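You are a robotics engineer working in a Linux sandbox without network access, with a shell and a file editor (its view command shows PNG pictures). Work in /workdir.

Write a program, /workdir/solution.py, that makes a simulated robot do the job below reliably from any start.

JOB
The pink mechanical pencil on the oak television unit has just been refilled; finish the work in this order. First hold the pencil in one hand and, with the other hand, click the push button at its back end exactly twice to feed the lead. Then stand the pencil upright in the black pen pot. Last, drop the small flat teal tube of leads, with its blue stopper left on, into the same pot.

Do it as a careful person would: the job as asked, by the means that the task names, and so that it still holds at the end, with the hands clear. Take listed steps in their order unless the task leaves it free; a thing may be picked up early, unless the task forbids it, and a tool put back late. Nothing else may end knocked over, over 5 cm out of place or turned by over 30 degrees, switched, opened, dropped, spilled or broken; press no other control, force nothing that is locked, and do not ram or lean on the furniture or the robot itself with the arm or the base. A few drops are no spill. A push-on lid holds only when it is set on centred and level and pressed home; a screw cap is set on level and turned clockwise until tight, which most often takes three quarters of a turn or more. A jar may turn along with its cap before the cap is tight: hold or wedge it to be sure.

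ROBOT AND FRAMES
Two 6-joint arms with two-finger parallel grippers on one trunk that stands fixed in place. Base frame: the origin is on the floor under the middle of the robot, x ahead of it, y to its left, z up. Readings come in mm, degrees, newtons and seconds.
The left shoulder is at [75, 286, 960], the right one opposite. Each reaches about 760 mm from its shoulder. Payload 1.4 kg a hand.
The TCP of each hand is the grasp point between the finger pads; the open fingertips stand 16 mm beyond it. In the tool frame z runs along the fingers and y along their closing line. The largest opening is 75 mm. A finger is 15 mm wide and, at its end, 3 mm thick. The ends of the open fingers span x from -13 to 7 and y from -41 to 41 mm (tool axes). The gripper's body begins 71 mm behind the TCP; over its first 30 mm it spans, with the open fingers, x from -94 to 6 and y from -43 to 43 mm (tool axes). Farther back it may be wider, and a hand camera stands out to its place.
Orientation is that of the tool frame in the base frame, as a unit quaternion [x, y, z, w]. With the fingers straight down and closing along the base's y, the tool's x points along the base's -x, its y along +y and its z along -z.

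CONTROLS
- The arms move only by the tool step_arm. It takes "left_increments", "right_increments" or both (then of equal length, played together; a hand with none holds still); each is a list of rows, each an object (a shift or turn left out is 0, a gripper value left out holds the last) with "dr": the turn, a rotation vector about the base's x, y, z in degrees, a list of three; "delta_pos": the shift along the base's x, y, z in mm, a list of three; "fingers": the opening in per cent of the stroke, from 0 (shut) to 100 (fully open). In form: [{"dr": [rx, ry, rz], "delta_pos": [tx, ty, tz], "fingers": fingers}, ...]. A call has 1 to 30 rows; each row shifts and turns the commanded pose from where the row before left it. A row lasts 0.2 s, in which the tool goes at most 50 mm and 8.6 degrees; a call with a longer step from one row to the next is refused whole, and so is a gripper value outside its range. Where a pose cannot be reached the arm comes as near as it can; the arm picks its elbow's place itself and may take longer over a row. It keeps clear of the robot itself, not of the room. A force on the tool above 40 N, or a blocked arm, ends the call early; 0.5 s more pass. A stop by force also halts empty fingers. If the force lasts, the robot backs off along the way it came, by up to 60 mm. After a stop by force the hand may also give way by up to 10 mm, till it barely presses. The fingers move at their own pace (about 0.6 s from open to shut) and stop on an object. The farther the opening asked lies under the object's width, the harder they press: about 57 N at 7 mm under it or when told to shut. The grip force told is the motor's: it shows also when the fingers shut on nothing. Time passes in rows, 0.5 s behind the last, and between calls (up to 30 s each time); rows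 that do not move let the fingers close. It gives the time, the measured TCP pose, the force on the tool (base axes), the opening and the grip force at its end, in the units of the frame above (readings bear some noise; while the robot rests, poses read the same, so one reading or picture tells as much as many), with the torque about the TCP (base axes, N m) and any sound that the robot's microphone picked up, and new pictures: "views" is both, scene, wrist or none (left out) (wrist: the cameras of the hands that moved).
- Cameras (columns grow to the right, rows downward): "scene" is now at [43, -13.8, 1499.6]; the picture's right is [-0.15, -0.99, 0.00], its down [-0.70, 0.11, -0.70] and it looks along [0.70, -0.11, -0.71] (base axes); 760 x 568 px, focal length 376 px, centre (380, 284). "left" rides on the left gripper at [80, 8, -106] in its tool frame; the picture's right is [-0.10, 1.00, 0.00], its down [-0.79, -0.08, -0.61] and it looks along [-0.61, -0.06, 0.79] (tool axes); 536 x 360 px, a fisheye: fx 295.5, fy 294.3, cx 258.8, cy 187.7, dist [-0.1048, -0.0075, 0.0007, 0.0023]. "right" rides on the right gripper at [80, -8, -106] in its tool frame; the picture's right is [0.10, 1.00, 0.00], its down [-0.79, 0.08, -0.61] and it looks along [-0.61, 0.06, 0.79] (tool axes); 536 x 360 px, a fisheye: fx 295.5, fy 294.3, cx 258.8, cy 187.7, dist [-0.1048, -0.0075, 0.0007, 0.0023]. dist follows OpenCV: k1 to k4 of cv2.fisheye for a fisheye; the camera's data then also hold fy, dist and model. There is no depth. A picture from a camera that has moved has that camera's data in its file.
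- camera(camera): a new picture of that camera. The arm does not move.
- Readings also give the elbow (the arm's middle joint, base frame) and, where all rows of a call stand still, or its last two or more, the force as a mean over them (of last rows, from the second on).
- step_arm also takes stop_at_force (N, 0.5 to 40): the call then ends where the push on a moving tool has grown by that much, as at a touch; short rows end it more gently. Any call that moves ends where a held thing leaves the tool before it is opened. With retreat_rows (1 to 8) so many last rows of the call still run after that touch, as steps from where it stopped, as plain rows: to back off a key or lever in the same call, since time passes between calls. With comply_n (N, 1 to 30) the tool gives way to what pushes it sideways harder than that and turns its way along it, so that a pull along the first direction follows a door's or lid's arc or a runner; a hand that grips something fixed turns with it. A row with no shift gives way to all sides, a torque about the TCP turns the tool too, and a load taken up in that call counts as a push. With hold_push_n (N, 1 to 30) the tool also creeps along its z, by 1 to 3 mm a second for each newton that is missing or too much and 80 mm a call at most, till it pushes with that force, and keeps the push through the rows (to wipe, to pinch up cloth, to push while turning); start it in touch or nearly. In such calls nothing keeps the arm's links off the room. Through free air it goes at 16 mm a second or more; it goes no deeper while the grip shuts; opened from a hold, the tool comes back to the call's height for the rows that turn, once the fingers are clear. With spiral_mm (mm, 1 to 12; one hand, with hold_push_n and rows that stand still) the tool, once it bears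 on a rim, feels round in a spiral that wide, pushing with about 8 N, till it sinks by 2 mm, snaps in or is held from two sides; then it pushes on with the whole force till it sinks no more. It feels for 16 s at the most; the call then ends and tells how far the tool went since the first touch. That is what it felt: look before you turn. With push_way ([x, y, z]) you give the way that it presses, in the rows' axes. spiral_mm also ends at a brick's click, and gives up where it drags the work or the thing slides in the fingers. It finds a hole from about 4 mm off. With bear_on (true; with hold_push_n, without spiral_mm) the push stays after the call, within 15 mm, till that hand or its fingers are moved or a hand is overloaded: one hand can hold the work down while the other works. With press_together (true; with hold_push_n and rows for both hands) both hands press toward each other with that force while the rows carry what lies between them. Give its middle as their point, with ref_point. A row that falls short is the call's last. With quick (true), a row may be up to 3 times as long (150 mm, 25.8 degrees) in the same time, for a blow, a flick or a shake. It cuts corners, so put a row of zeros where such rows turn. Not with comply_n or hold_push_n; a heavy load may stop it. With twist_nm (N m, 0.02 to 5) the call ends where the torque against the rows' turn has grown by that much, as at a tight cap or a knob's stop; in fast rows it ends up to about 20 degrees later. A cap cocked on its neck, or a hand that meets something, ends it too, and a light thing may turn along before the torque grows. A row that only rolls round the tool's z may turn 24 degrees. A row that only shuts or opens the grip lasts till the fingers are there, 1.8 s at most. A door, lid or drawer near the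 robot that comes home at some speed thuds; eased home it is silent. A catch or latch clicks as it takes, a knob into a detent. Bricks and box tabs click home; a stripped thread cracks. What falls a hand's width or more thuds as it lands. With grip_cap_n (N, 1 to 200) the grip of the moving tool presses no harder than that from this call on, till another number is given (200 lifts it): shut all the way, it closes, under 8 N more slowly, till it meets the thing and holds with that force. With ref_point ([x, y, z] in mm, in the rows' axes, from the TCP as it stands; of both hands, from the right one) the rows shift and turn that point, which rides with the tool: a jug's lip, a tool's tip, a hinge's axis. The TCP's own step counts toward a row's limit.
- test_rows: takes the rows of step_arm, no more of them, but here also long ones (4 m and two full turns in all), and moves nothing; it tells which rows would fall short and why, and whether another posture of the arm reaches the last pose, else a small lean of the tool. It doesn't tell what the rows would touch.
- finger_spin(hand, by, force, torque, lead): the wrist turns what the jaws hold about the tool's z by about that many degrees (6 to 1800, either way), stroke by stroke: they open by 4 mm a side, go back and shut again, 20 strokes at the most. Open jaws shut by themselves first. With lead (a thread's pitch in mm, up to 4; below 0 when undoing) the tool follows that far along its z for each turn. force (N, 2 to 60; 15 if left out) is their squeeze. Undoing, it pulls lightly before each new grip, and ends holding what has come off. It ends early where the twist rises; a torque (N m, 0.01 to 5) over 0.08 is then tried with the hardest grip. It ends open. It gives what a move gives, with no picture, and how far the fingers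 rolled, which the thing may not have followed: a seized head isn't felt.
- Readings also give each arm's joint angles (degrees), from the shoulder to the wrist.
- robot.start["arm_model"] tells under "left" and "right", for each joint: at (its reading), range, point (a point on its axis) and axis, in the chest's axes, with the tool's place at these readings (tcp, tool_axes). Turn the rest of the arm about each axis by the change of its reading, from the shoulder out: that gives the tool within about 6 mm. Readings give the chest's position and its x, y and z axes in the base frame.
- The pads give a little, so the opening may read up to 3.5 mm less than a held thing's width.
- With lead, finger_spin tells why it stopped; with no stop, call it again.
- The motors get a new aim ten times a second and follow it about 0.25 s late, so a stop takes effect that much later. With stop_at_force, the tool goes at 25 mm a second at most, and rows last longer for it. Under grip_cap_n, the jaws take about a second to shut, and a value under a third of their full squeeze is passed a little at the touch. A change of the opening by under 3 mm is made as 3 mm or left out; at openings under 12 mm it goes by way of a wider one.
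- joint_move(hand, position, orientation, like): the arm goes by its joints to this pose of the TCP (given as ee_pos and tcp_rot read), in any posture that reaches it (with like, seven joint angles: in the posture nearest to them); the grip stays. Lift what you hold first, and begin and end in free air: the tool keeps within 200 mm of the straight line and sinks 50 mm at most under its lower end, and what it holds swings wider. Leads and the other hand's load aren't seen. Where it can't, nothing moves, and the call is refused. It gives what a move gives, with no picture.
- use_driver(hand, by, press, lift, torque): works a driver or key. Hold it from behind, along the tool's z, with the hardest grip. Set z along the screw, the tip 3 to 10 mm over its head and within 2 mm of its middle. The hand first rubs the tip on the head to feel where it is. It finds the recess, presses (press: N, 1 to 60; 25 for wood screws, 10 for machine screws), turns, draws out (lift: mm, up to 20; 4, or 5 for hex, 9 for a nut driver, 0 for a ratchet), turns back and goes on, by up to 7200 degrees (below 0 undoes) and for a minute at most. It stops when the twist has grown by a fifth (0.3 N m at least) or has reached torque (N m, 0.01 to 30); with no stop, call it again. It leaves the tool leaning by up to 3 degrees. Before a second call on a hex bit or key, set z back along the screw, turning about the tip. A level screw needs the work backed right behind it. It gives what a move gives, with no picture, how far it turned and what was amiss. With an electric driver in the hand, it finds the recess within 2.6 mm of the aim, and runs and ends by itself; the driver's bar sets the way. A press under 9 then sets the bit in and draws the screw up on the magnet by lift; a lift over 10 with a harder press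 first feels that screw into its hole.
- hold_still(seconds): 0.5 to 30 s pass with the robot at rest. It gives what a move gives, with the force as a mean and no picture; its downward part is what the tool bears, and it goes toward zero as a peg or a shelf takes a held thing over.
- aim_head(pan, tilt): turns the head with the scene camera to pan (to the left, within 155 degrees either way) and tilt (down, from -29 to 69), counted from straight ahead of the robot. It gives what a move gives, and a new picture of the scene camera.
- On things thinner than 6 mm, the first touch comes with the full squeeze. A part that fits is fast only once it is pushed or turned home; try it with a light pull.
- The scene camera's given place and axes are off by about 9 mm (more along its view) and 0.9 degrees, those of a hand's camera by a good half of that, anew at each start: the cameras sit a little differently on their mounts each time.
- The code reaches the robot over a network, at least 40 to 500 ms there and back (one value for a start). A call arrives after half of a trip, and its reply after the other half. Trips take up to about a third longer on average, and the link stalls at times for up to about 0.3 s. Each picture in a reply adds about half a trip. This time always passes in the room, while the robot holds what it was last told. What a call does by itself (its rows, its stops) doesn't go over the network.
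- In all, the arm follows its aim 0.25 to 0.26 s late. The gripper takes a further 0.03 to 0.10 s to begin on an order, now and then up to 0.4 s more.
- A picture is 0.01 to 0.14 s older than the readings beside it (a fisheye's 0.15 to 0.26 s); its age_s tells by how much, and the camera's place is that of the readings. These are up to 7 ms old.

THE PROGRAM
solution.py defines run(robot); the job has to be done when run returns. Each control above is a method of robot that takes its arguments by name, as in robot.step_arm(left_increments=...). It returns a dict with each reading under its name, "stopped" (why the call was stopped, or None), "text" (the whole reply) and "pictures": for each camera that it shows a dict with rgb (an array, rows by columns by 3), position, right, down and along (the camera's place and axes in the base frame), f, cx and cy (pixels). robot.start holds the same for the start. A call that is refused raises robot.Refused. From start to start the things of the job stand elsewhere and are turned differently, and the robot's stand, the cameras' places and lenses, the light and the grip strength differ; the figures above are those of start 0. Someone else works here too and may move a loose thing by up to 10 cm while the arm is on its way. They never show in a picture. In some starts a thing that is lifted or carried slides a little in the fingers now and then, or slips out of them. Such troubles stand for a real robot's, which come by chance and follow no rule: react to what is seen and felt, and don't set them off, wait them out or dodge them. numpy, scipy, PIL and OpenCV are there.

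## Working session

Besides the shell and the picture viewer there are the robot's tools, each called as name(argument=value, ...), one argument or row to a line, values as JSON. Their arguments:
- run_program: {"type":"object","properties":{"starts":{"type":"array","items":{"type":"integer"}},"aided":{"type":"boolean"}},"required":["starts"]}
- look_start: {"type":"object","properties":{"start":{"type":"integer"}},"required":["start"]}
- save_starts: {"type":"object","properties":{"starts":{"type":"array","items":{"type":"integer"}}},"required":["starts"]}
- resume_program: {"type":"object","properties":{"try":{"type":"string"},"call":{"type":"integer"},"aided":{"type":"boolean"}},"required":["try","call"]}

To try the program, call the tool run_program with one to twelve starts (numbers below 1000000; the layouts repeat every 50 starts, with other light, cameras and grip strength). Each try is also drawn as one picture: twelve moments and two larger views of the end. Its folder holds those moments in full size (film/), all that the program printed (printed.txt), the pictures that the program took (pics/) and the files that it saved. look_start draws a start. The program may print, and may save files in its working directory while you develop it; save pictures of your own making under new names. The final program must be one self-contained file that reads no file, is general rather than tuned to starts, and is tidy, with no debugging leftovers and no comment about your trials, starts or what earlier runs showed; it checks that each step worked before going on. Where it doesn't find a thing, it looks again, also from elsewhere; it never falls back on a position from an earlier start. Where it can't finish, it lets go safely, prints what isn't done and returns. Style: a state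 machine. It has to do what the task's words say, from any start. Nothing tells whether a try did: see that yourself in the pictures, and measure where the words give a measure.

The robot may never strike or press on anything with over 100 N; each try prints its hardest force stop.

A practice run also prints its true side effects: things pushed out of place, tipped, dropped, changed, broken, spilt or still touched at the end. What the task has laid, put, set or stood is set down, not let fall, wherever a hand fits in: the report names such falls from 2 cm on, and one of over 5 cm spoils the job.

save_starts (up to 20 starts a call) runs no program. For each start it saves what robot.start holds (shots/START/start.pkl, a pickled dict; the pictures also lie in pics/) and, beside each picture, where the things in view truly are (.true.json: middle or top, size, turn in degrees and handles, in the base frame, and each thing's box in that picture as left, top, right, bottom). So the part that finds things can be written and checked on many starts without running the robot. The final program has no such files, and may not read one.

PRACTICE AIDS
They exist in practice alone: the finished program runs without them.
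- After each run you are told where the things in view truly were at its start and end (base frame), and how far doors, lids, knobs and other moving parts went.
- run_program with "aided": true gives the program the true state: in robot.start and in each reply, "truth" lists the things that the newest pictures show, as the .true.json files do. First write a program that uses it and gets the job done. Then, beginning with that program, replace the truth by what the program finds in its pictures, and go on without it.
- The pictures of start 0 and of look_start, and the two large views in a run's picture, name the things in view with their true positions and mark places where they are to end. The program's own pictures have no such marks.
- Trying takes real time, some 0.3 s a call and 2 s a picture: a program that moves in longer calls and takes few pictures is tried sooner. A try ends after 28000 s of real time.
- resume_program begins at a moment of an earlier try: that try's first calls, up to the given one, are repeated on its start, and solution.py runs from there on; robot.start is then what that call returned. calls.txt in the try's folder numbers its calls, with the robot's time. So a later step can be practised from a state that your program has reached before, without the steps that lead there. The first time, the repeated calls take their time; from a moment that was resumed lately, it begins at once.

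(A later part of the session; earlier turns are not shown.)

```bash
cd /workdir && for d in runs/058_*; do echo "== $d: $(tr '\n' '|' < $d/printed.txt)"; done; sed -n 480,960p solution.py
```

```text
== runs/058_start720000: The job is done.|
== runs/058_start721001: The job is done.|
== runs/058_start722002: The job is done.|
== runs/058_start723003: The job is done.|
== runs/058_start724004: The job is done.|
== runs/058_start725005: The job is done.|
== runs/058_start726006: The job is done.|
== runs/058_start727007: The job is done.|
== runs/058_start728008: The job is done.|
== runs/058_start729009: The job is done.|
== runs/058_start730010: The job is done.|
== runs/058_start731011: The job is done.|
        ends = (middles - ways * self.length / 2)[:, None]
        total = 0
        for edge in self.edges:
            contrast = (view.sample(edge.colour, ends + edge.inside @ frames)
                        - view.sample(edge.colour, ends + edge.outside @ frames))
            total = total + edge.weight * np.nan_to_num(contrast).mean(axis=1)
        return total / sum(edge.weight for edge in self.edges)


PENCIL = Kind("pencil", 139, 5.5, (("magenta", 104), ("magenta", 21)), (
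    Edge.flanks("magenta", 1, 19, 23.5, 5.4), Edge.flanks("magenta", 1.5, 94, 115, 5.0),
    Edge.flanks("pink", 1, 28, 88, 4.8), Edge.flanks("pink", 0.5, 3, 12, 3.6),
    Edge.end("pink", 0.5, 0.5, -1, 2), Edge.end("magenta", 1, 17.3, -1, 5),
    Edge.end("magenta", 0.6, 25, 1, 5), Edge.end("magenta", 0.6, 90.8, -1, 5),
    Edge.end("magenta", 1, 117.5, 1, 4.5)), 0.27, release=38)
TUBE = Kind("tube of leads", 75, 3, (("blue", 6),), (
    Edge.flanks("blue", 1, 2.5, 9.5, 5.7), Edge.flanks("teal", 1.5, 14, 72, 5.7),
    Edge.end("blue", 1, 0.5, -1, 2), Edge.end("blue", 0.5, 11.5, 1, 3),
    Edge.end("teal", 1, 74.5, 1, 2)), 0.27, release=22)
POT = Kind("pen pot", POT_HEIGHT, POT_RADIUS, (("black", POT_HEIGHT),), (
    Edge.ring("dark", 1.5, 3.5, 39.5, 6), Edge.flanks("dark", 0.5, 20, 70, 39),
    Edge.circle("black", 1, 95, 38.9, (2, 6))), 0.3)
POT_MOUTH = replace(POT, edges=POT.edges[:2], least_match=0.16)     # close by, without its foot


@dataclass
class Guess:
    """Where a thing is expected: its pose, and how far off that may be along some axes."""
    rod: Rod
    shift: tuple            # spread of its middle
    swing: tuple            # spread of its way, in radians
    axes: np.ndarray

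    @staticmethod
    def lying(error):
        """Anywhere on the top, whose height the camera knows to within `error`."""
        return Guess(Rod(np.array([480, 0, TOP_Z + 4]), np.zeros(3)),
                     (200, 220, error), (1e3, 1e3, error / 200), np.eye(3))

    @staticmethod
    def standing(error):
        return Guess(Rod(np.array([570, 200, TOP_Z + POT_HEIGHT]), -UP),
                     (120, 160, error), (error / 200,) * 3, np.eye(3))

    @staticmethod
    def near(rod, shift, swing):
        return Guess(rod, (shift,) * 3, (swing,) * 3, np.eye(3))

    @staticmethod
    def gripped(rod, tool):
        """In the plane between the fingers, where it may have slid or swivelled."""
        return Guess(rod.out_of(tool), (14, 5, 10), (0.2, 0.06, 0.2), tool.axes)

    @staticmethod
    def potted(pot):
        """A pencil that stands in the pot."""
        return Guess(Rod(pot.end + 38 * UP, -UP), (18, 18, 6), (0.35, 0.35, 0.2), np.eye(3))

    def surprise(self, kind, middles, ways):
        shift = (middles - self.rod.at(kind.length / 2)) @ self.axes / self.shift
        swing = (ways - self.rod.way) @ self.axes / self.swing
        return (shift ** 2).sum(axis=1) + (swing ** 2).sum(axis=1)


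def climb(merit, start, random):
    """The nearby peak of a merit, found by sampling ever more narrowly round the best trials."""
    spread = 9 * np.eye(len(start))
    for _ in range(25):
        trials = random.multivariate_normal(start, spread, 200)
        best = trials[np.argsort(-merit(trials))[:30]]
        spread = 0.4 * spread + 0.6 * (best - start).T @ (best - start) / len(best)
        start = best.mean(axis=0)
    return start


def mount_error(view, tool):
    """How far from their place a hand's camera sees its open fingers; None if it does not."""
    inner = np.linspace((-10.6, 37.7, 10.3), (-34.6, 37.7, -23.7), 12)
    outer = [np.linspace((7.6, 39.9, 9.8), (7.6, 44.2, -13.2), 6, endpoint=False),
             np.linspace((7.6, 44.2, -13.2), (7.6, 52.4, -33.2), 6)]
    border = np.vstack([inner, *outer, [(8.4, 38.5, 11.5)] * 4])
    outward = np.array([(0, -1, 0)] * 12 + [(0, 1, 0)] * 12 + [(0.8, 0, 0.6)] * 4)
    mirror = np.array([1, -1, 1])
    edge = Edge.across("dark", 1, np.vstack([border, border * mirror]),
                       np.vstack([outward, outward * mirror]), (0.6, 1.5))

    def merit(shifts):
        inside, outside = (view.sample(edge.colour, tool.outer(points + shifts[:, None]))
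                           for points in (edge.inside, edge.outside))
        return np.nan_to_num(inside - outside).mean(axis=1)

    random = np.random.default_rng(0)
    shifts = random.normal(0, 8, (5000, 3))
    shift = climb(merit, shifts[merit(shifts).argmax()], random)
    return shift if merit(shift[None])[0] > 0.35 else None


def first_poses(view, kind, guess, random):
    """Poses that agree with the guess and put a beacon of the thing on a patch of its colour."""
    count = 5000 // len(kind.beacons)

    def scattered(centre, spread):
        return centre + random.normal(size=(count, 3)) * spread @ guess.axes.T

    if max(guess.shift) < 40:
        yield np.hstack([scattered(guess.rod.at(kind.length / 2), guess.shift),
                         40 * unit(scattered(guess.rod.way, guess.swing))])
    for colour, mark in kind.beacons:
        strength = view.maps[colour]
        patch = (strength > 0.3).astype(np.uint8)
        _, labels, stats, _ = cv2.connectedComponentsWithStats(patch)
        rows, columns = np.nonzero(patch)
        if not len(rows):
            continue
        rays = view.rays(np.column_stack([columns, rows]))
        scaled = rays @ guess.axes / guess.shift
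        offset = (guess.rod.at(mark) - view.camera.place) @ guess.axes / guess.shift
        depths = np.maximum(scaled @ offset / (scaled ** 2).sum(axis=1), 40)
        misses = ((scaled * depths[:, None] - offset) ** 2).sum(axis=1)
        areas = stats[labels[rows, columns], cv2.CC_STAT_AREA]
        odds = strength[rows, columns] ** 2 / areas ** 0.75 * np.exp(-misses / 8) + 1e-12
        picks = random.choice(len(rows), count, p=odds / odds.sum())
        depths = depths[picks] + random.normal(size=count) / np.linalg.norm(scaled[picks], axis=1)
        ways = unit(scattered(guess.rod.way, guess.swing))
        beacons = view.camera.place + rays[picks] * depths[:, None]
        yield np.hstack([beacons + (kind.length / 2 - mark) * ways, 40 * ways])


def locate(view, kind, guess, leniency=1.0):
    """The thing's axis where the picture shows it, else None; lenient for a half hidden thing."""
    random = np.random.default_rng(0)

    def merit(poses):
        middles, ways = poses[:, :3], unit(poses[:, 3:])
        return kind.match(view, middles, ways) - 0.006 * guess.surprise(kind, middles, ways)

    poses = np.vstack([np.zeros((0, 6)), *first_poses(view, kind, guess, random)])
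    if not len(poses):
        return None
    poses, refined = poses[np.argsort(-merit(poses))], []
    while len(poses) and len(refined) < 6:
        refined.append(climb(merit, poses[0], random))
        poses = poses[np.linalg.norm(poses - poses[0], axis=1) > 15]
    refined = np.array(refined)
    merits = merit(refined)
    best = refined[merits.argmax()]
    radius_in_pixels = kind.radius * view.focal[0] / np.linalg.norm(best[:3] - view.camera.place)
    if merits.max() * leniency < kind.least_match * np.clip(radius_in_pixels / 3.3, 0.5, 1):
        return None
    return Rod.through(best[:3], kind.length / 2, unit(best[3:]))


def pot_outline(view, pot, margin):
    ring = np.array([(POT_RADIUS + margin) * heading(azimuth) for azimuth in range(0, 360, 20)])
    corners = view.pixels(np.vstack([pot.end + ring, pot.at(POT_HEIGHT) + ring]))
    return cv2.convexHull(corners.round().astype(np.int32))


def overlaps_pot(view, points, pot):
    outline = pot_outline(view, pot, 4)
    return all(cv2.pointPolygonTest(outline, pixel, False) >= 0
               for pixel in view.pixels(points).tolist())


def patch_in_pot(view, kind, pot):
    """The area, in mm squared, of the thing's own colour that shows within the pot's outline."""
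    blank = np.zeros(view.maps["black"].shape, np.uint8)
    inside = cv2.fillConvexPoly(blank, pot_outline(view, pot, -3), 1) > 0
    if kind is PENCIL:
        coloured = view.maps["magenta"][inside] > 0.15
    else:       # the tube is faint behind the mesh, so it is set against the pot's own grey
        green, black = view.maps["green"][inside], view.maps["black"][inside] > 0.8
        coloured = green > (np.median(green[black]) if black.any() else 0) + 0.09
    pixel = np.linalg.norm(pot.at(POT_HEIGHT / 2) - view.camera.place) / view.focal[0]
    return coloured.sum() * pixel ** 2


# ---------------------------------------------------------------------------------- planning

def slant(degrees):
    """The way in the tool frame that leans from its x toward its z by this angle."""
    return heading(0, degrees)


def raised(joints, degrees):
    """The same posture with the shoulder drawn back, which lifts the hand."""
    return joints - [0, degrees, 0, 0, 0, 0]


@dataclass
class Held:
    kind: Kind
    rod: Rod                # in the tool frame

    def facing(self):
        return np.sign(self.rod.way[0])

    def tilt(self):
        return np.degrees(np.arcsin(self.facing() * self.rod.way[2]))

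    def mark(self):
        return self.rod.mark_of(np.array([-2.0, 0, 10]))

    def lowest_end(self, tool):
        return min(self.rod.out_of(tool).at(np.array([0, self.kind.length])), key=UP.dot)

    def offers_button(self):
        """Whether a pencil held like this leaves the other hand room at its back end."""
        return self.facing() < 0 and 52 < self.mark() < 98 and abs(self.tilt()) < 27


@dataclass
class Grasp:
    """A way to take a thing off the top, with the hand turned and leaning by these angles."""
    kind: Kind
    mark: float             # where along the thing the fingers shut
    facing: int             # 1 with the hand's camera toward the thing's far end, else -1
    yaw: float
    tilt: float
    roll: float

    def pose(self, rod):
        way = heading(azimuth_of(self.facing * rod.way) + self.yaw)
        axes = aligning(slant(self.tilt), way, turn(way, self.roll) @ -UP)
        pose = Pose.putting([-2, 0, 13], rod.at(self.mark), axes)
        lowest = pose.outer(hand_points(self.opening()))[:, 2].min()
        return pose.shifted(UP * (rod.at(self.mark)[2] - self.kind.radius - lowest))

    def opening(self):
        return 42 + 0.3 * abs(self.yaw)

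    def awkwardness(self):
        best_tilt, easy_yaw = (0, 18) if self.kind is PENCIL else (12, 14)
        return ((self.yaw / easy_yaw) ** 2 + ((self.tilt - best_tilt) / 18) ** 2
                + (self.roll / (1.5 * self.kind.radius)) ** 2
                + 0.5 * (self.facing > 0) + 3 * self.just_to_move())

    def just_to_move(self):
        """Whether the work cannot go on from this grasp, which then only moves the thing."""
        if self.kind is TUBE:
            return self.tilt < 0
        return self.facing > 0 or abs(self.tilt) > 20 or abs(self.mark - PENCIL.length / 2) > 10

    def overlook(self, rod):
        """The pose from which the hand's camera sees the thing clear of the fingers."""
        return Pose.putting([6, 0, 105], rod.at(0.45 * self.kind.length), self.pose(rod).axes)

    def within_reach(self, arm, rod, spare):
        outward = heading(azimuth_of(rod.end - arm.pivots[0]))
        return all(arm.leeway(arm.solve(pose)) > 10
                   for pose in (self.pose(rod).shifted(spare * outward), self.overlook(rod)))


def grasps(kind):
    holds = itertools.product((72, 38, 108), (1, -1)) if kind is PENCIL else [(42, 1), (53, -1)]
    options = itertools.product(holds, range(-48, 49, 12), (-34, -20, -10, 0, 10, 20, 34),
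                                range(-15, 16, 5))
    return [Grasp(kind, *hold, *angles) for hold, *angles in options]


@dataclass
class Entry:
    """A way to bring a held thing into the pot: one of its marks comes to a place in the pot."""
    mark: float
    offset: np.ndarray      # from the middle of the pot's rim
    way: np.ndarray
    fingers: np.ndarray

    def pose(self, held, pot):
        return Pose.putting(held.rod.at(self.mark), pot.end + self.offset,
                            aligning(held.rod.way, self.way, self.fingers))

    def poised(self, held, pot, height):
        """The same, but with the thing's lowest end this high over the middle of the rim."""
        pose = self.pose(held, pot)
        return pose.shifted((pot.end + height * UP - held.lowest_end(pose)) * [0.85, 0.85, 1])


class Room:
    """What is known of the things on the unit, and plans that keep clear of them."""

    def __init__(self, arms):
        self.arms = arms
        self.pot = None         # its axis, from the middle of its rim down
        self.plumb = -UP        # the way down, as the pot's axis shows it to the left hand
        self.lying = {}         # the axes of the things that lie on the top
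        self.potted = set()     # the things that were seen in the pot
        self.leaning = None     # the potted pencil's axis, from the middle of the rim

    def place_pot(self, seen):
        self.pot = Rod(seen.end, -UP)

    def note_lying(self, view, error, handled):
        """Take from a view of the top the things that are not known yet."""
        known = {*self.lying, *self.potted, *(arm.held.kind for arm in self.arms if arm.held)}
        for kind in (PENCIL, TUBE):
            seen = kind not in known and locate(view, kind, Guess.lying(error))
            marks = kind.length * np.array([0.5, 0.8])
            if seen and not (kind in handled and overlaps_pot(view, seen.at(marks), self.pot)):
                self.lying[kind] = seen

    def note_contents(self, view, handled):
        """Take from a close view of the pot which of the things handled so far are in it."""
        pencil = locate(view, PENCIL, Guess.potted(self.pot))
        self.leaning = pencil and Rod(pencil.end - self.pot.end, pencil.way)
        self.potted |= {kind for kind, least_area in ((PENCIL, 100), (TUBE, 30))
                        if kind in handled and patch_in_pot(view, kind, self.pot) > least_area}

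    def pot_close_by(self, view, expected):
        """The pot in a view from its rim, where a pencil in it is the better landmark."""
        if PENCIL in self.potted and self.leaning:
            pencil = self.leaning.shifted(expected.end)
            if seen := locate(view, PENCIL, Guess.near(pencil, 12, 0.08)):
                return expected.shifted(seen.at(20) - pencil.at(20))
        return locate(view, POT_MOUTH, Guess.near(expected, 10, 0.04))

    def pencil_clearance(self, points):
        """Distance from the potted pencil, or from wherever it may lean if that is unknown."""
        if PENCIL not in self.potted:
            return np.inf
        if self.leaning:
            tops = self.leaning.at(np.arange(0, PENCIL.length, 10))
        else:
            tops = [50 * heading(azimuth) + 25 * UP for azimuth in range(0, 360, 20)]
        return cKDTree(self.pot.end + tops).query(points)[0].min() - PENCIL.radius

    def pot_clearance(self, points, hollow=False):
        off_wall = np.linalg.norm(points[:, :2] - self.pot.end[:2], axis=1) - POT_RADIUS
        height = np.maximum(points[:, 2] - self.pot.end[2], 0)
        from_pot = np.hypot(off_wall if hollow else np.maximum(off_wall, 0), height).min()
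        return min(from_pot, max(self.pencil_clearance(points), 0) + 8)

    def route(self, arm, goal):
        """Postures by way of which the arm gets to the goal with room to spare."""
        other = next(each for each in self.arms if each is not arm)
        other_hand, start = cKDTree(other.outline(other.pose())), arm.joints()

        def clearance(joints):
            points = arm.outline(arm.forward(joints))
            return min(points[:, 2].min() - TOP_Z, other_hand.query(points)[0].min(),
                       self.pot_clearance(points) if self.pot else np.inf)

        def spare(stops):
            way = [a + share * (b - a) for a, b in zip([start, *stops], stops)
                   for share in np.linspace(0, 1, 17)]
            return min(clearance(joints) - min(42, at_start + np.abs(joints - start).max() / 2,
                                               at_goal + np.abs(joints - goal).max() / 2)
                       for joints in way)

        at_start, at_goal = clearance(start) - 4, clearance(goal) - 4
        routes = [[goal]]
        for lift in (4, 8, 13, 20, 30):
            up, over = raised(start, lift), raised(goal, lift)
            routes += [[over, goal], [up, goal], [up, over, goal]]
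        routes = [stops for stops in routes if all(arm.leeway(stop) > 3 for stop in stops[:-1])]
        clear = (stops for stops in routes if spare(stops) >= 0)
        return next(clear, None) or max(routes, key=spare)

    def find_grasp(self, arm, rod, options):
        """The least awkward of the grasps that the arm can make clear of the pot, if any."""
        ranked = []
        for grasp in options:
            hand = hand_points(grasp.opening())
            room = min(self.pot_clearance(grasp.pose(rod).outer(hand)),
                       self.pot_clearance(grasp.overlook(rod).outer(hand)))
            if room > 8:
                cost = grasp.awkwardness() + (max(27 - room, 0) / 7) ** 2
                ranked += [(cost, 22, grasp), (cost + 2, 8, grasp)]
        return next((grasp for _, spare, grasp in sorted(ranked, key=lambda option: option[0])
                     if grasp.within_reach(arm, rod.shifted(arm.offset), spare)), None)

    def pot_bearing(self, arm):
        return azimuth_of(self.pot.end - arm.pivots[0])

    def pot_lookout(self, arm, nearest, swerve, steepest):
        """A posture from which the hand's camera has all of the pot in view."""
        sight = slant(108)
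        for distance, pitch in itertools.product(range(nearest, 480, 40), range(steepest, 45, -7)):
            axes = axes_from(heading(self.pot_bearing(arm) + swerve, -pitch), -UP)
            pose = Pose.putting(CAMERA + distance * sight, self.pot.at(POT_HEIGHT / 2), axes)
            joints = arm.solve(pose)
            if arm.leeway(joints) > 10:
                return joints
        raise Trouble("the pot is out of reach")

    def find_entry(self, arm, ranked, least_room):
        """The best entry that clears the pot; one that stretches the arm counts as worse."""
        options = [(cost + extra, leeway, entry) for cost, entry in ranked
                   for extra, leeway in ((0, 24), (2, 10))]
        for _, leeway, entry in sorted(options, key=lambda option: option[0]):
            pose = entry.pose(arm.held, self.pot)
            hand = pose.outer(np.vstack([hand_points(10), hand_points(arm.held.kind.release)]))
            if self.pot_clearance(hand, hollow=True) < least_room or hand[:, 2].min() < TOP_Z + 25:
                continue
            if all(arm.leeway(arm.solve(each)) > leeway
                   for each in (entry.poised(arm.held, self.pot, 25), pose)):
                return entry
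        raise Trouble(f"the hand finds no way to bring the {arm.held.kind.name} into the pot")

    def pencil_entry(self, arm):
        """Point on the pot's floor, leaning on the rim at the side away from the tube.

        With much less lean the pencil would roll round the rim; with more its point would slide.
        """
        bearing = self.pot_bearing(arm)
        tube = self.lying.get(TUBE)
        away = heading(azimuth_of(self.pot.end - tube.at(35)) if tube else bearing)
        ranked = []
        for side, swerve, hover in itertools.product(range(-150, 181, 30), (0, -20, 20, -40, 40),
                                                     (0, 7, 14)):
            fingers, toward = heading(bearing + swerve), heading(bearing + swerve + side)
            rise = 0.2 * toward + 0.045 * fingers - self.plumb
            offset = (POT_RADIUS - 3) * toward - (POT_HEIGHT - POT_FLOOR - hover) * rise
            ranked.append(((swerve / 30) ** 2 + ((abs(side) - 90) / 35) ** 2 + hover / 7
                           + (angle_between(toward, away) / 90) ** 2,
                           Entry(PENCIL.length, offset, -unit(rise), fingers)))
        return self.find_entry(arm, ranked, 4)

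    def tube_entry(self, arm):
        """Free end inside the rim, with the fingers and the tube's fall clear of the pencil."""
        bearing, held = self.pot_bearing(arm), arm.held
        hand = np.vstack([hand_points(10), hand_points(TUBE.release)])
        ranked = []
        for lean, swerve, height, ahead, aside in itertools.product(
                (32, 22, 12, 2), (0, -20, 20, -40, 40), (10, 17, 24), (0, 7), (0, -8, 8, -15, 15)):
            fingers = heading(bearing + swerve)
            offset = ahead * fingers + aside * np.cross(UP, fingers) + height * UP
            way = held.facing() * heading(bearing + swerve, -90 - lean)
            entry = Entry(TUBE.length / 2, offset, way, fingers)
            pose = entry.pose(held, self.pot)
            room = self.pencil_clearance(np.vstack([
                pose.outer(hand), entry.poised(held, self.pot, -12).outer(hand)]))
            tube = held.rod.out_of(pose).at(np.linspace(0, TUBE.length, 6))
            fall = self.pencil_clearance(np.vstack([tube - drop * UP for drop in (0, 20, 40, 60)]))
            ranked.append((((lean + held.tilt() - 42) / 14) ** 2 + (swerve / 30) ** 2 + height / 12
                           + (ahead ** 2 + aside ** 2) / 200 + (max(24 - room, 0) / 6) ** 2
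                           + (max(18 - fall, 0) / 8) ** 2, entry))
        return self.find_entry(arm, ranked, 9)

    def free_places(self, view, kind):
        """Ways for a thing to lie on bare wood between the arms, well away from the pot."""
        band = box_points((-20, kind.length + 20), (-40, 40), (0, 0), step=10)
        for x, y, yaw in itertools.product((420, 380, 460), (0, -50, 50), range(0, 360, 30)):
            rod = Rod.through(np.array([x, y, TOP_Z + kind.radius]), kind.length / 2, heading(yaw))
            points = Pose(rod.end, turn(UP, yaw)).outer(band)
            if view.sample("wood", points[None]).mean() > 0.985 and self.pot_clearance(points) > 40:
                yield rod


# ----------------------------------------------------------------------------------- the job

class Job:
    """The state machine.  Each state is a method that returns the next state."""

    PARKED = {"left": np.array([-30.0, 25, 100, 35, 90, 0]),
              "right": np.array([-30.0, -5, 110, 60, 90, 0])}
    WAITING = np.array([8.0, 28, 100, 35, 90, 0])       # the right hand, loaded, over the top
    LOOKOUT = np.array([30.0, 10, 105, 55, 90, 0])
    MEETING = np.array([485.0, -35, 850])               # where both hands work on the pencil
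    MOST_STEPS = 90

    def __init__(self, robot):
        self.link = Link(robot)
        self.left, self.right = self.arms = Arm(self.link, "left"), Arm(self.link, "right")
        self.room = Room(self.arms)
        self.top_view = None
        self.handled = set()
        self.setbacks_in_a_row = 0

    def run(self):
        state = self.calibrate
        for _ in range(self.MOST_STEPS):
            try:
                state = state()
            except Trouble as trouble:
                print(f"Setback: {trouble}.")
                self.setbacks_in_a_row += 1
                state = self.recover
            if state is None or self.setbacks_in_a_row > 6:
                break
        self.finish()
```

View /workdir/runs/058_start726006/film.png

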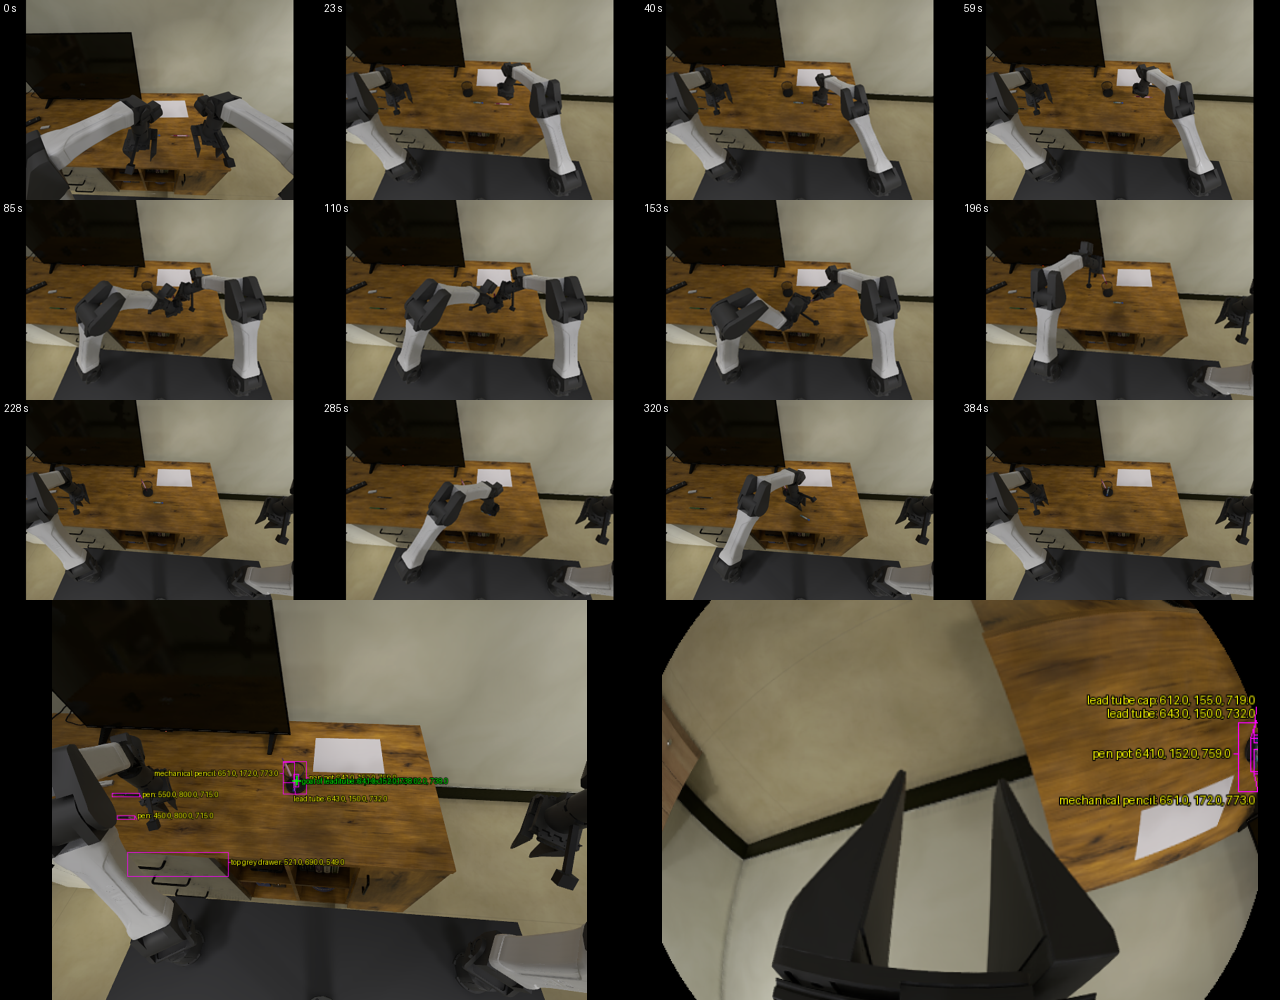

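```bash
cd /workdir && sed -n 960,1385p solution.py
```

```text
        self.finish()

    def holder(self):
        return next((arm for arm in self.arms if arm.held), None)

    def hands_for(self, kind):
        """Both arms, first the one that is to work with this thing."""
        return (self.right, self.left) if kind is PENCIL else (self.left, self.right)

    def due(self):
        """The thing that is to go into the pot next."""
        return next((kind for kind in (PENCIL, TUBE) if kind not in self.room.potted), None)

    # ---- moving and looking

    def travel(self, arm, goal, opening=None):
        """Go to a pose or a posture, round whatever is in the way."""
        joints = arm.solve(goal) if isinstance(goal, Pose) else goal
        if arm.leeway(joints) < 0:
            raise Trouble(f"the {arm.side} arm cannot reach there")
        if np.abs(joints - arm.joints()).max() > 2:
            for stop in self.room.route(arm, joints):
                arm.swing(stop, opening)
        elif opening is not None:
            arm.set_fingers(opening)

    def park(self, arm):
        loaded_right = arm is self.right and arm.held
        self.travel(arm, self.WAITING if loaded_right else self.PARKED[arm.side])

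    def rise(self, arm):
        """Lift the hand until it is well clear of the top and of the pot."""
        for _ in range(5):
            points = arm.outline(arm.pose())
            near_pot = self.room.pot and self.room.pot_clearance(points) < 20
            if points[:, 2].min() > TOP_Z + 55 and not near_pot:
                break
            arm.swing(raised(arm.joints(), 5))

    def look(self, camera):
        view = View(self.link.picture(camera))
        for arm in self.arms:
            if arm.side == camera:
                view.camera = view.camera.shifted(-arm.pose().axes @ arm.mount_error)
        return view

    def check_hold(self, arm):
        """Measure how the held thing lies in the fingers now; gives the view that showed it."""
        view, held = self.look(arm.side), arm.held
        seen = locate(view, held.kind, Guess.gripped(held.rod, arm.pose()), leniency=1.4)
        if seen is None:
            raise Trouble(f"the {held.kind.name} does not show in the {arm.side} hand")
        held.rod = seen.into(arm.pose())
        return view

    def overviews(self):
        """Views of the top from ever new places, each with the error of its camera's height."""
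        self.link.call("aim_head", pan=5, tilt=55)
        self.top_view = self.look("scene")
        yield self.top_view, 3
        if self.handled and self.room.pot and not self.holder():
            yield self.look_into_pot(), 12
        for arm in self.arms:
            if not arm.held:
                self.travel(arm, self.LOOKOUT)
                yield self.look(arm.side), 12
                self.park(arm)
        for pan, tilt in ((30, 50), (-25, 62)):
            self.link.call("aim_head", pan=pan, tilt=tilt)
            yield self.look("scene"), 3

    def touch_down(self, arm):
        """Lower the hand until it, or what it holds, rests lightly on something."""
        for _ in range(12):
            height = arm.pose().place[2]
            arm.push(-4 * UP)
            if height - arm.pose().place[2] < 1.3 and -arm.trailing()[2] > 1.3 * arm.slack() + 2:
                return
        raise Trouble(f"the {arm.side} hand finds nothing to rest on")

    def watch_pot(self):
        """Note where the pot stands now, unless an arm hides it; someone may have moved it."""
        if seen := locate(self.look("scene"), POT, Guess.standing(3)):
            self.room.place_pot(seen)

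    def spot(self, arm, kind):
        """Where the hand's own camera sees the thing that it is about to take."""
        seen = locate(self.look(arm.side), kind, Guess.lying(12))
        if seen is None:
            raise Trouble(f"the {kind.name} does not show under the hand")
        if seen.agrees(self.room.lying[kind], 55):
            arm.offset = seen.at(40) - self.room.lying[kind].at(40)
        self.room.lying[kind] = seen.shifted(-arm.offset)
        return seen

    def plan_pick(self, kind):
        """The arm that is to take the thing, the other arm, and the grasp."""
        for arm, other in itertools.permutations(self.hands_for(kind)):
            if grasp := self.room.find_grasp(arm, self.room.lying[kind], grasps(kind)):
                return arm, other, grasp
        raise Trouble(f"neither hand can take the {kind.name} where it lies")

    def straddle(self, arm, grasp, rod):
        """Set the open fingers down on the top with the thing between them; gives its axis."""
        for _ in range(3):
            arm.slide(grasp.pose(rod).shifted(9 * UP), pace=8)
            self.touch_down(arm)
            rod = locate(self.look(arm.side), grasp.kind, Guess.near(rod, 12, 0.1))
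            if rod is None:
                break
            if np.linalg.norm((grasp.pose(rod).place - arm.pose().place)[:2]) < 8:
                return rod
            arm.slide(arm.pose().shifted(12 * UP), pace=8, within=8)
        raise Trouble(f"the {grasp.kind.name} does not come between the fingers")

    def pick(self, arm, grasp, expected):
        kind = grasp.kind
        arm.slide(grasp.pose(expected).shifted(24 * UP), pace=8)
        rod = self.spot(arm, kind)
        if not rod.agrees(expected, 25):
            raise Trouble(f"the {kind.name} is not where it was")
        rod = self.straddle(arm, grasp, rod)
        arm.relax()
        arm.set_fingers(21, LIGHT_GRIP)
        self.touch_down(arm)
        arm.set_fingers(0, LIGHT_GRIP)
        arm.set_fingers(0, TUBE_GRIP if kind is TUBE else FULL_GRIP)
        if not arm.grips():
            raise Trouble(f"the fingers did not shut on the {kind.name}")
        mark = rod.mark_of(arm.pose().outer([-2, 0, 13]))
        way = grasp.facing * slant(grasp.tilt)
        arm.held = Held(kind, Rod.through(np.array([-2.0, 0, 12]), mark, way))
        del self.room.lying[kind]
        self.handled.add(kind)
        self.setbacks_in_a_row = 0
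        arm.slide(arm.pose().shifted(22 * UP), pace=6, within=8)
        arm.swing(raised(arm.joints(), 6))
        self.check_hold(arm)

    def let_go(self, arm, opening):
        arm.held = None
        arm.set_fingers(opening)

    def laying_poses(self, arm):
        """Poses that lay what the hand holds on a free place, with the axis it then has."""
        held = arm.held
        tilt = np.clip(held.tilt(), -36, 36)
        for rod in self.room.free_places(self.top_view, held.kind):
            pose = Pose.putting(held.rod.at(held.kind.length / 2), rod.at(held.kind.length / 2),
                                aligning(slant(tilt), held.facing() * rod.way, -UP))
            pose = pose.shifted(UP * (TOP_Z + 22 - arm.outline(pose)[:, 2].min()))
            if arm.leeway(arm.solve(pose)) > 12 and self.room.pot_clearance(arm.outline(pose)) > 25:
                yield pose, rod

    def lay_down(self, arm):
        """Lay the held thing down, best where the hand that is to use it takes it easily."""
        kind = arm.held.kind
        easy = [grasp for grasp in grasps(kind) if grasp.awkwardness() < 2]
        options = list(self.laying_poses(arm))
        if not options:
            raise Trouble(f"there is no free place for the {kind.name}")
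        pose = next((pose for pose, rod in options
                     if self.room.find_grasp(self.hands_for(kind)[0], rod, easy)), options[0][0])
        self.travel(arm, raised(arm.solve(pose), 5))
        arm.slide(pose, pace=8)
        self.touch_down(arm)
        self.let_go(arm, 28)
        arm.swing(raised(arm.joints(), 10))

    def hold_out(self, way, fingers):
        """The right hand holds the pencil out this way, clear of the pot; gives its axis."""
        arm, held = self.right, self.right.held
        self.watch_pot()
        lift = np.clip(170 - np.linalg.norm((self.room.pot.end - self.MEETING)[:2]), 0, 50)
        self.travel(arm, Pose.putting(held.rod.at(74), self.MEETING + lift * UP,
                                      aligning(held.rod.way, way, fingers)))
        self.check_hold(arm)
        pencil = held.rod.out_of(arm.pose())
        if not held.offers_button() or angle_between(pencil.way, way) > 15:
            raise Trouble("the pencil has slid in the right hand")
        return pencil

    def offered_pencil(self, expected, error):
        seen = locate(self.look("left"), PENCIL, Guess.near(expected, error, 0.1))
        if seen is None:
            raise Trouble("the left hand does not see the pencil in the right one")
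        return seen

    def close_in(self, pose_for, pencil, within):
        """Steer the left hand by its camera to a pose that is given relative to the pencil."""
        for _ in range(4):
            self.left.slide(pose_for(pencil), pace=8, within=2)
            pencil = self.offered_pencil(pencil, 10)
            if np.linalg.norm(pose_for(pencil).place - self.left.pose().place) < within:
                return pencil
        raise Trouble("the left hand does not come to rest at the pencil")

    def find_pot(self, swerve=0, steepest=55):
        """Measure the pot with the left hand's camera; gives the view and the pot as seen."""
        arm, room, nearest = self.left, self.room, 300
        for _ in range(3):
            self.travel(arm, room.pot_lookout(arm, nearest, swerve, steepest))
            view = self.check_hold(arm) if arm.held else self.look("left")
            seen = locate(view, POT, Guess.standing(12))
            if seen is None:
                nearest += 70
                continue
            moved = np.linalg.norm((seen.end - room.pot.end)[:2])
            room.place_pot(seen)
            room.plumb = seen.way
            if moved < 45:
                return view, seen
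        raise Trouble("the pot is not where it was")

    def look_into_pot(self):
        """Look from several sides, since one thing may hide the other; gives the last view."""
        self.room.potted = set()
        steep = [(-25, 76), (25, 76)]   # these tell a dropped thing behind the mesh from one in it
        for swerve, steepest in steep if self.setbacks_in_a_row else [(0, 55), *steep]:
            view, _ = self.find_pot(swerve, steepest)
            self.room.note_contents(view, self.handled)
            if self.room.potted >= self.handled:
                break
        return view

    def enter_pot(self, plan_entry):
        """Bring the held thing over the pot, dip it in, check that it is in, and lower it."""
        arm, room = self.left, self.room
        _, seen = self.find_pot()
        self.travel(arm, plan_entry(arm).poised(arm.held, room.pot, 25))
        self.check_hold(arm)
        entry = plan_entry(arm)         # anew, as the thing may have slid on the way
        self.travel(arm, entry.poised(arm.held, room.pot, 25))
        arm.slide(entry.poised(arm.held, room.pot, -12), pace=8)
        seen = room.pot_close_by(self.look("left"), seen)
        if seen is None or np.linalg.norm((seen.end - arm.held.lowest_end(arm.pose()))[:2]) > 28:
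            raise Trouble(f"the {arm.held.kind.name} has not dipped into the pot")
        room.place_pot(seen)
        goal = entry.pose(arm.held, room.pot)
        if arm.held.kind is PENCIL:     # its clip must get past the rim first
            arm.slide(goal.shifted(10 * unit(entry.way * [1, 1, 0]) + 10 * UP), pace=6, within=6)
        arm.slide(goal, pace=5, within=6)

    def leave_pot(self):
        arm = self.left
        way = arm.held.facing() * arm.held.rod.out_of(arm.pose()).way
        self.let_go(arm, arm.held.kind.release)
        arm.slide(arm.pose().backed(15).shifted(-20 * way), pace=6, within=10)
        arm.slide(arm.pose().backed(70).shifted(15 * UP), within=20)

    # ---- the states

    def calibrate(self):
        """Learn how each hand's camera really sits from where it sees the open fingers."""
        for arm in self.arms:
            for posture in (arm.joints(), self.PARKED[arm.side]):
                self.travel(arm, posture, STROKE)
                if (error := mount_error(self.look(arm.side), arm.pose())) is not None:
                    arm.mount_error = error
                    break
        return self.survey

    def survey(self):
        """With the hands out of the way, find the pot and the thing that is due."""
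        for arm in self.arms:
            self.park(arm)
        room, pot = self.room, None
        room.lying = {}
        for number, (view, error) in enumerate(self.overviews()):
            leniency = 1.25 if view is self.top_view else 1
            if not pot and (pot := locate(view, POT, Guess.standing(error), leniency)):
                room.place_pot(pot)
            if pot and number >= self.setbacks_in_a_row // 2:      # a view may have misled
                room.note_lying(view, error, self.handled)
            if pot and (self.holder() or self.due() is None or self.due() in room.lying):
                return self.choose
        raise Trouble(f"the {self.due().name if pot else POT.name} is nowhere to be seen")

    def choose(self):
        arm = self.holder()
        if arm is None:
            return self.due() and self.fetch
        held, clicked = arm.held, self.link.clicks() >= CLICKS
        if self.setbacks_in_a_row > 2:
            return self.put_back
        if held.kind is TUBE:
            return self.drop_tube if arm is self.left and held.tilt() > -8 else self.put_back
        if arm is self.left:
            return self.stand_pencil if clicked and held.mark() < 35 else self.put_back
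        if not held.offers_button():
            return self.put_back
        return self.hand_over if clicked else self.click

    def fetch(self):
        """Pick up what is due; where its hand cannot take it as it lies, first move it."""
        kind = self.due()
        for _ in range(5):
            arm, other, grasp = self.plan_pick(kind)
            expected = self.room.lying[kind].shifted(arm.offset)
            self.park(other)
            self.travel(arm, grasp.overlook(expected), grasp.opening())
            self.watch_pot()
            seen = self.spot(arm, kind)
            still_suits = self.room.find_grasp(arm, self.room.lying[kind], [grasp])
            if seen.agrees(expected, 40) and still_suits:
                self.pick(arm, grasp, seen)
                return self.choose
        raise Trouble(f"the hand does not come to rest over the {kind.name}")

    def put_back(self):
        self.lay_down(self.holder())
        return self.survey

    def click(self):
        """Hold the pencil out, button first, and press that with the side of the left fingers."""
        left = self.left

        def pressing(pencil, distance=16):
            axes = aligning(heading(90, 8), pencil.way, heading(-90, -45))
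            return Pose.putting([-8, 9, -10], pencil.at(-distance), axes)

        pencil = self.hold_out(heading(0), heading(90, -45))
        self.travel(left, pressing(pencil, 45).backed(55), opening=0)
        pencil = self.offered_pencil(pencil, 22)
        misses = 0
        while self.link.clicks() < CLICKS:
            pencil = self.close_in(pressing, pencil, within=4.5)
            misses += not self.press(pencil.way)
            if misses > 2:
                raise Trouble("the button does not click")
            pencil = self.offered_pencil(pencil, 14)
        left.slide(left.pose().backed(150), within=20)
        return self.hand_over

    def press(self, way):
        """Push until the button has clicked and gone home, then let it up again."""
        left, right = self.left, self.right
        heard, ready = self.link.clicks(), left.pose()
        apart = (right.pose().place - ready.place) @ way
        left.push(36 * way)
        for _ in range(6):
            closed = apart - (right.pose().place - left.pose().place) @ way
            if self.link.clicks() > heard or closed > 42:
                break
            left.push(12 * way)
        if self.link.clicks() > heard:
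            left.push(14 * way)
        left.push(ready.place - 6 * way - left.forward(left.aim).place, pace=8, settle=3)
        return self.link.clicks() > heard

    def hand_over(self):
        """The left hand takes the pencil by its collar, so that it can stand it point down."""
        left, right = self.left, self.right
        held = Held(PENCIL, Rod.through(np.array([-2.5, 0, 4]), 19, slant(47)))

        def taking(pencil, distance=0):
            axes = aligning(held.rod.way, pencil.way, heading(32, 4))
            return Pose.putting(held.rod.at(25), pencil.at(25), axes).backed(distance)

        pencil = self.hold_out(heading(-55, -29), heading(91, -56))
        self.travel(left, taking(pencil, 85), opening=36)
        pencil = self.offered_pencil(pencil, 22)
        pencil = self.close_in(lambda rod: taking(rod, 45), pencil, within=8)
        self.close_in(taking, pencil, within=4)
        left.set_fingers(0)
        if not left.grips():
            raise Trouble("the left fingers did not shut on the pencil")
        left.held = held
        self.setbacks_in_a_row = 0
        self.let_go(right, 36)
        right.slide(right.pose().backed(60), within=10)
        self.check_hold(left)
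        self.park(right)
        return self.stand_pencil

    def stand_pencil(self):
        arm = self.left
        self.enter_pot(self.room.pencil_entry)
        self.touch_down(arm)
        arm.relax(keep=0.3)
        arm.set_fingers(arm.gap() + 3.2)        # the loose fingers steady it while it settles
        self.leave_pot()
        return self.check_pot

    def drop_tube(self):
        self.enter_pot(self.room.tube_entry)
        self.leave_pot()
        return self.check_pot

    def check_pot(self):
        self.look_into_pot()
        return self.due() and self.survey

    def recover(self):
        """Get the hands clear after a setback; the survey then shows how things stand."""
        for arm in self.arms:
            if arm.held and arm.gap() < EMPTY:
                arm.held = None
        for arm in self.arms:
            if not arm.held:
                with contextlib.suppress(Trouble):
                    arm.set_fingers(max(arm.gap(), 28))
                    arm.slide(arm.pose().backed(25), within=15)
            self.rise(arm)
        return self.survey

    def finish(self):
        """Leave the hands empty and clear, and tell how far the job got."""
        for arm in self.arms:
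            with contextlib.suppress(Trouble):
                self.rise(arm)
                if arm.held:
                    self.lay_down(arm)
                self.park(arm)
        clicks = self.link.clicks()
        missing = [f"the {kind.name} is not in the pot" for kind in (PENCIL, TUBE)
                   if kind not in self.room.potted]
        if clicks != CLICKS:
            missing.insert(0, f"the button has clicked {clicks} times instead of {CLICKS}")
        if self.link.stopper_loose():
            missing.append("the stopper has come loose")
        print(f"Not done: {'; '.join(missing)}." if missing else "The job is done.")


def run(robot):
    Job(robot).run()
```

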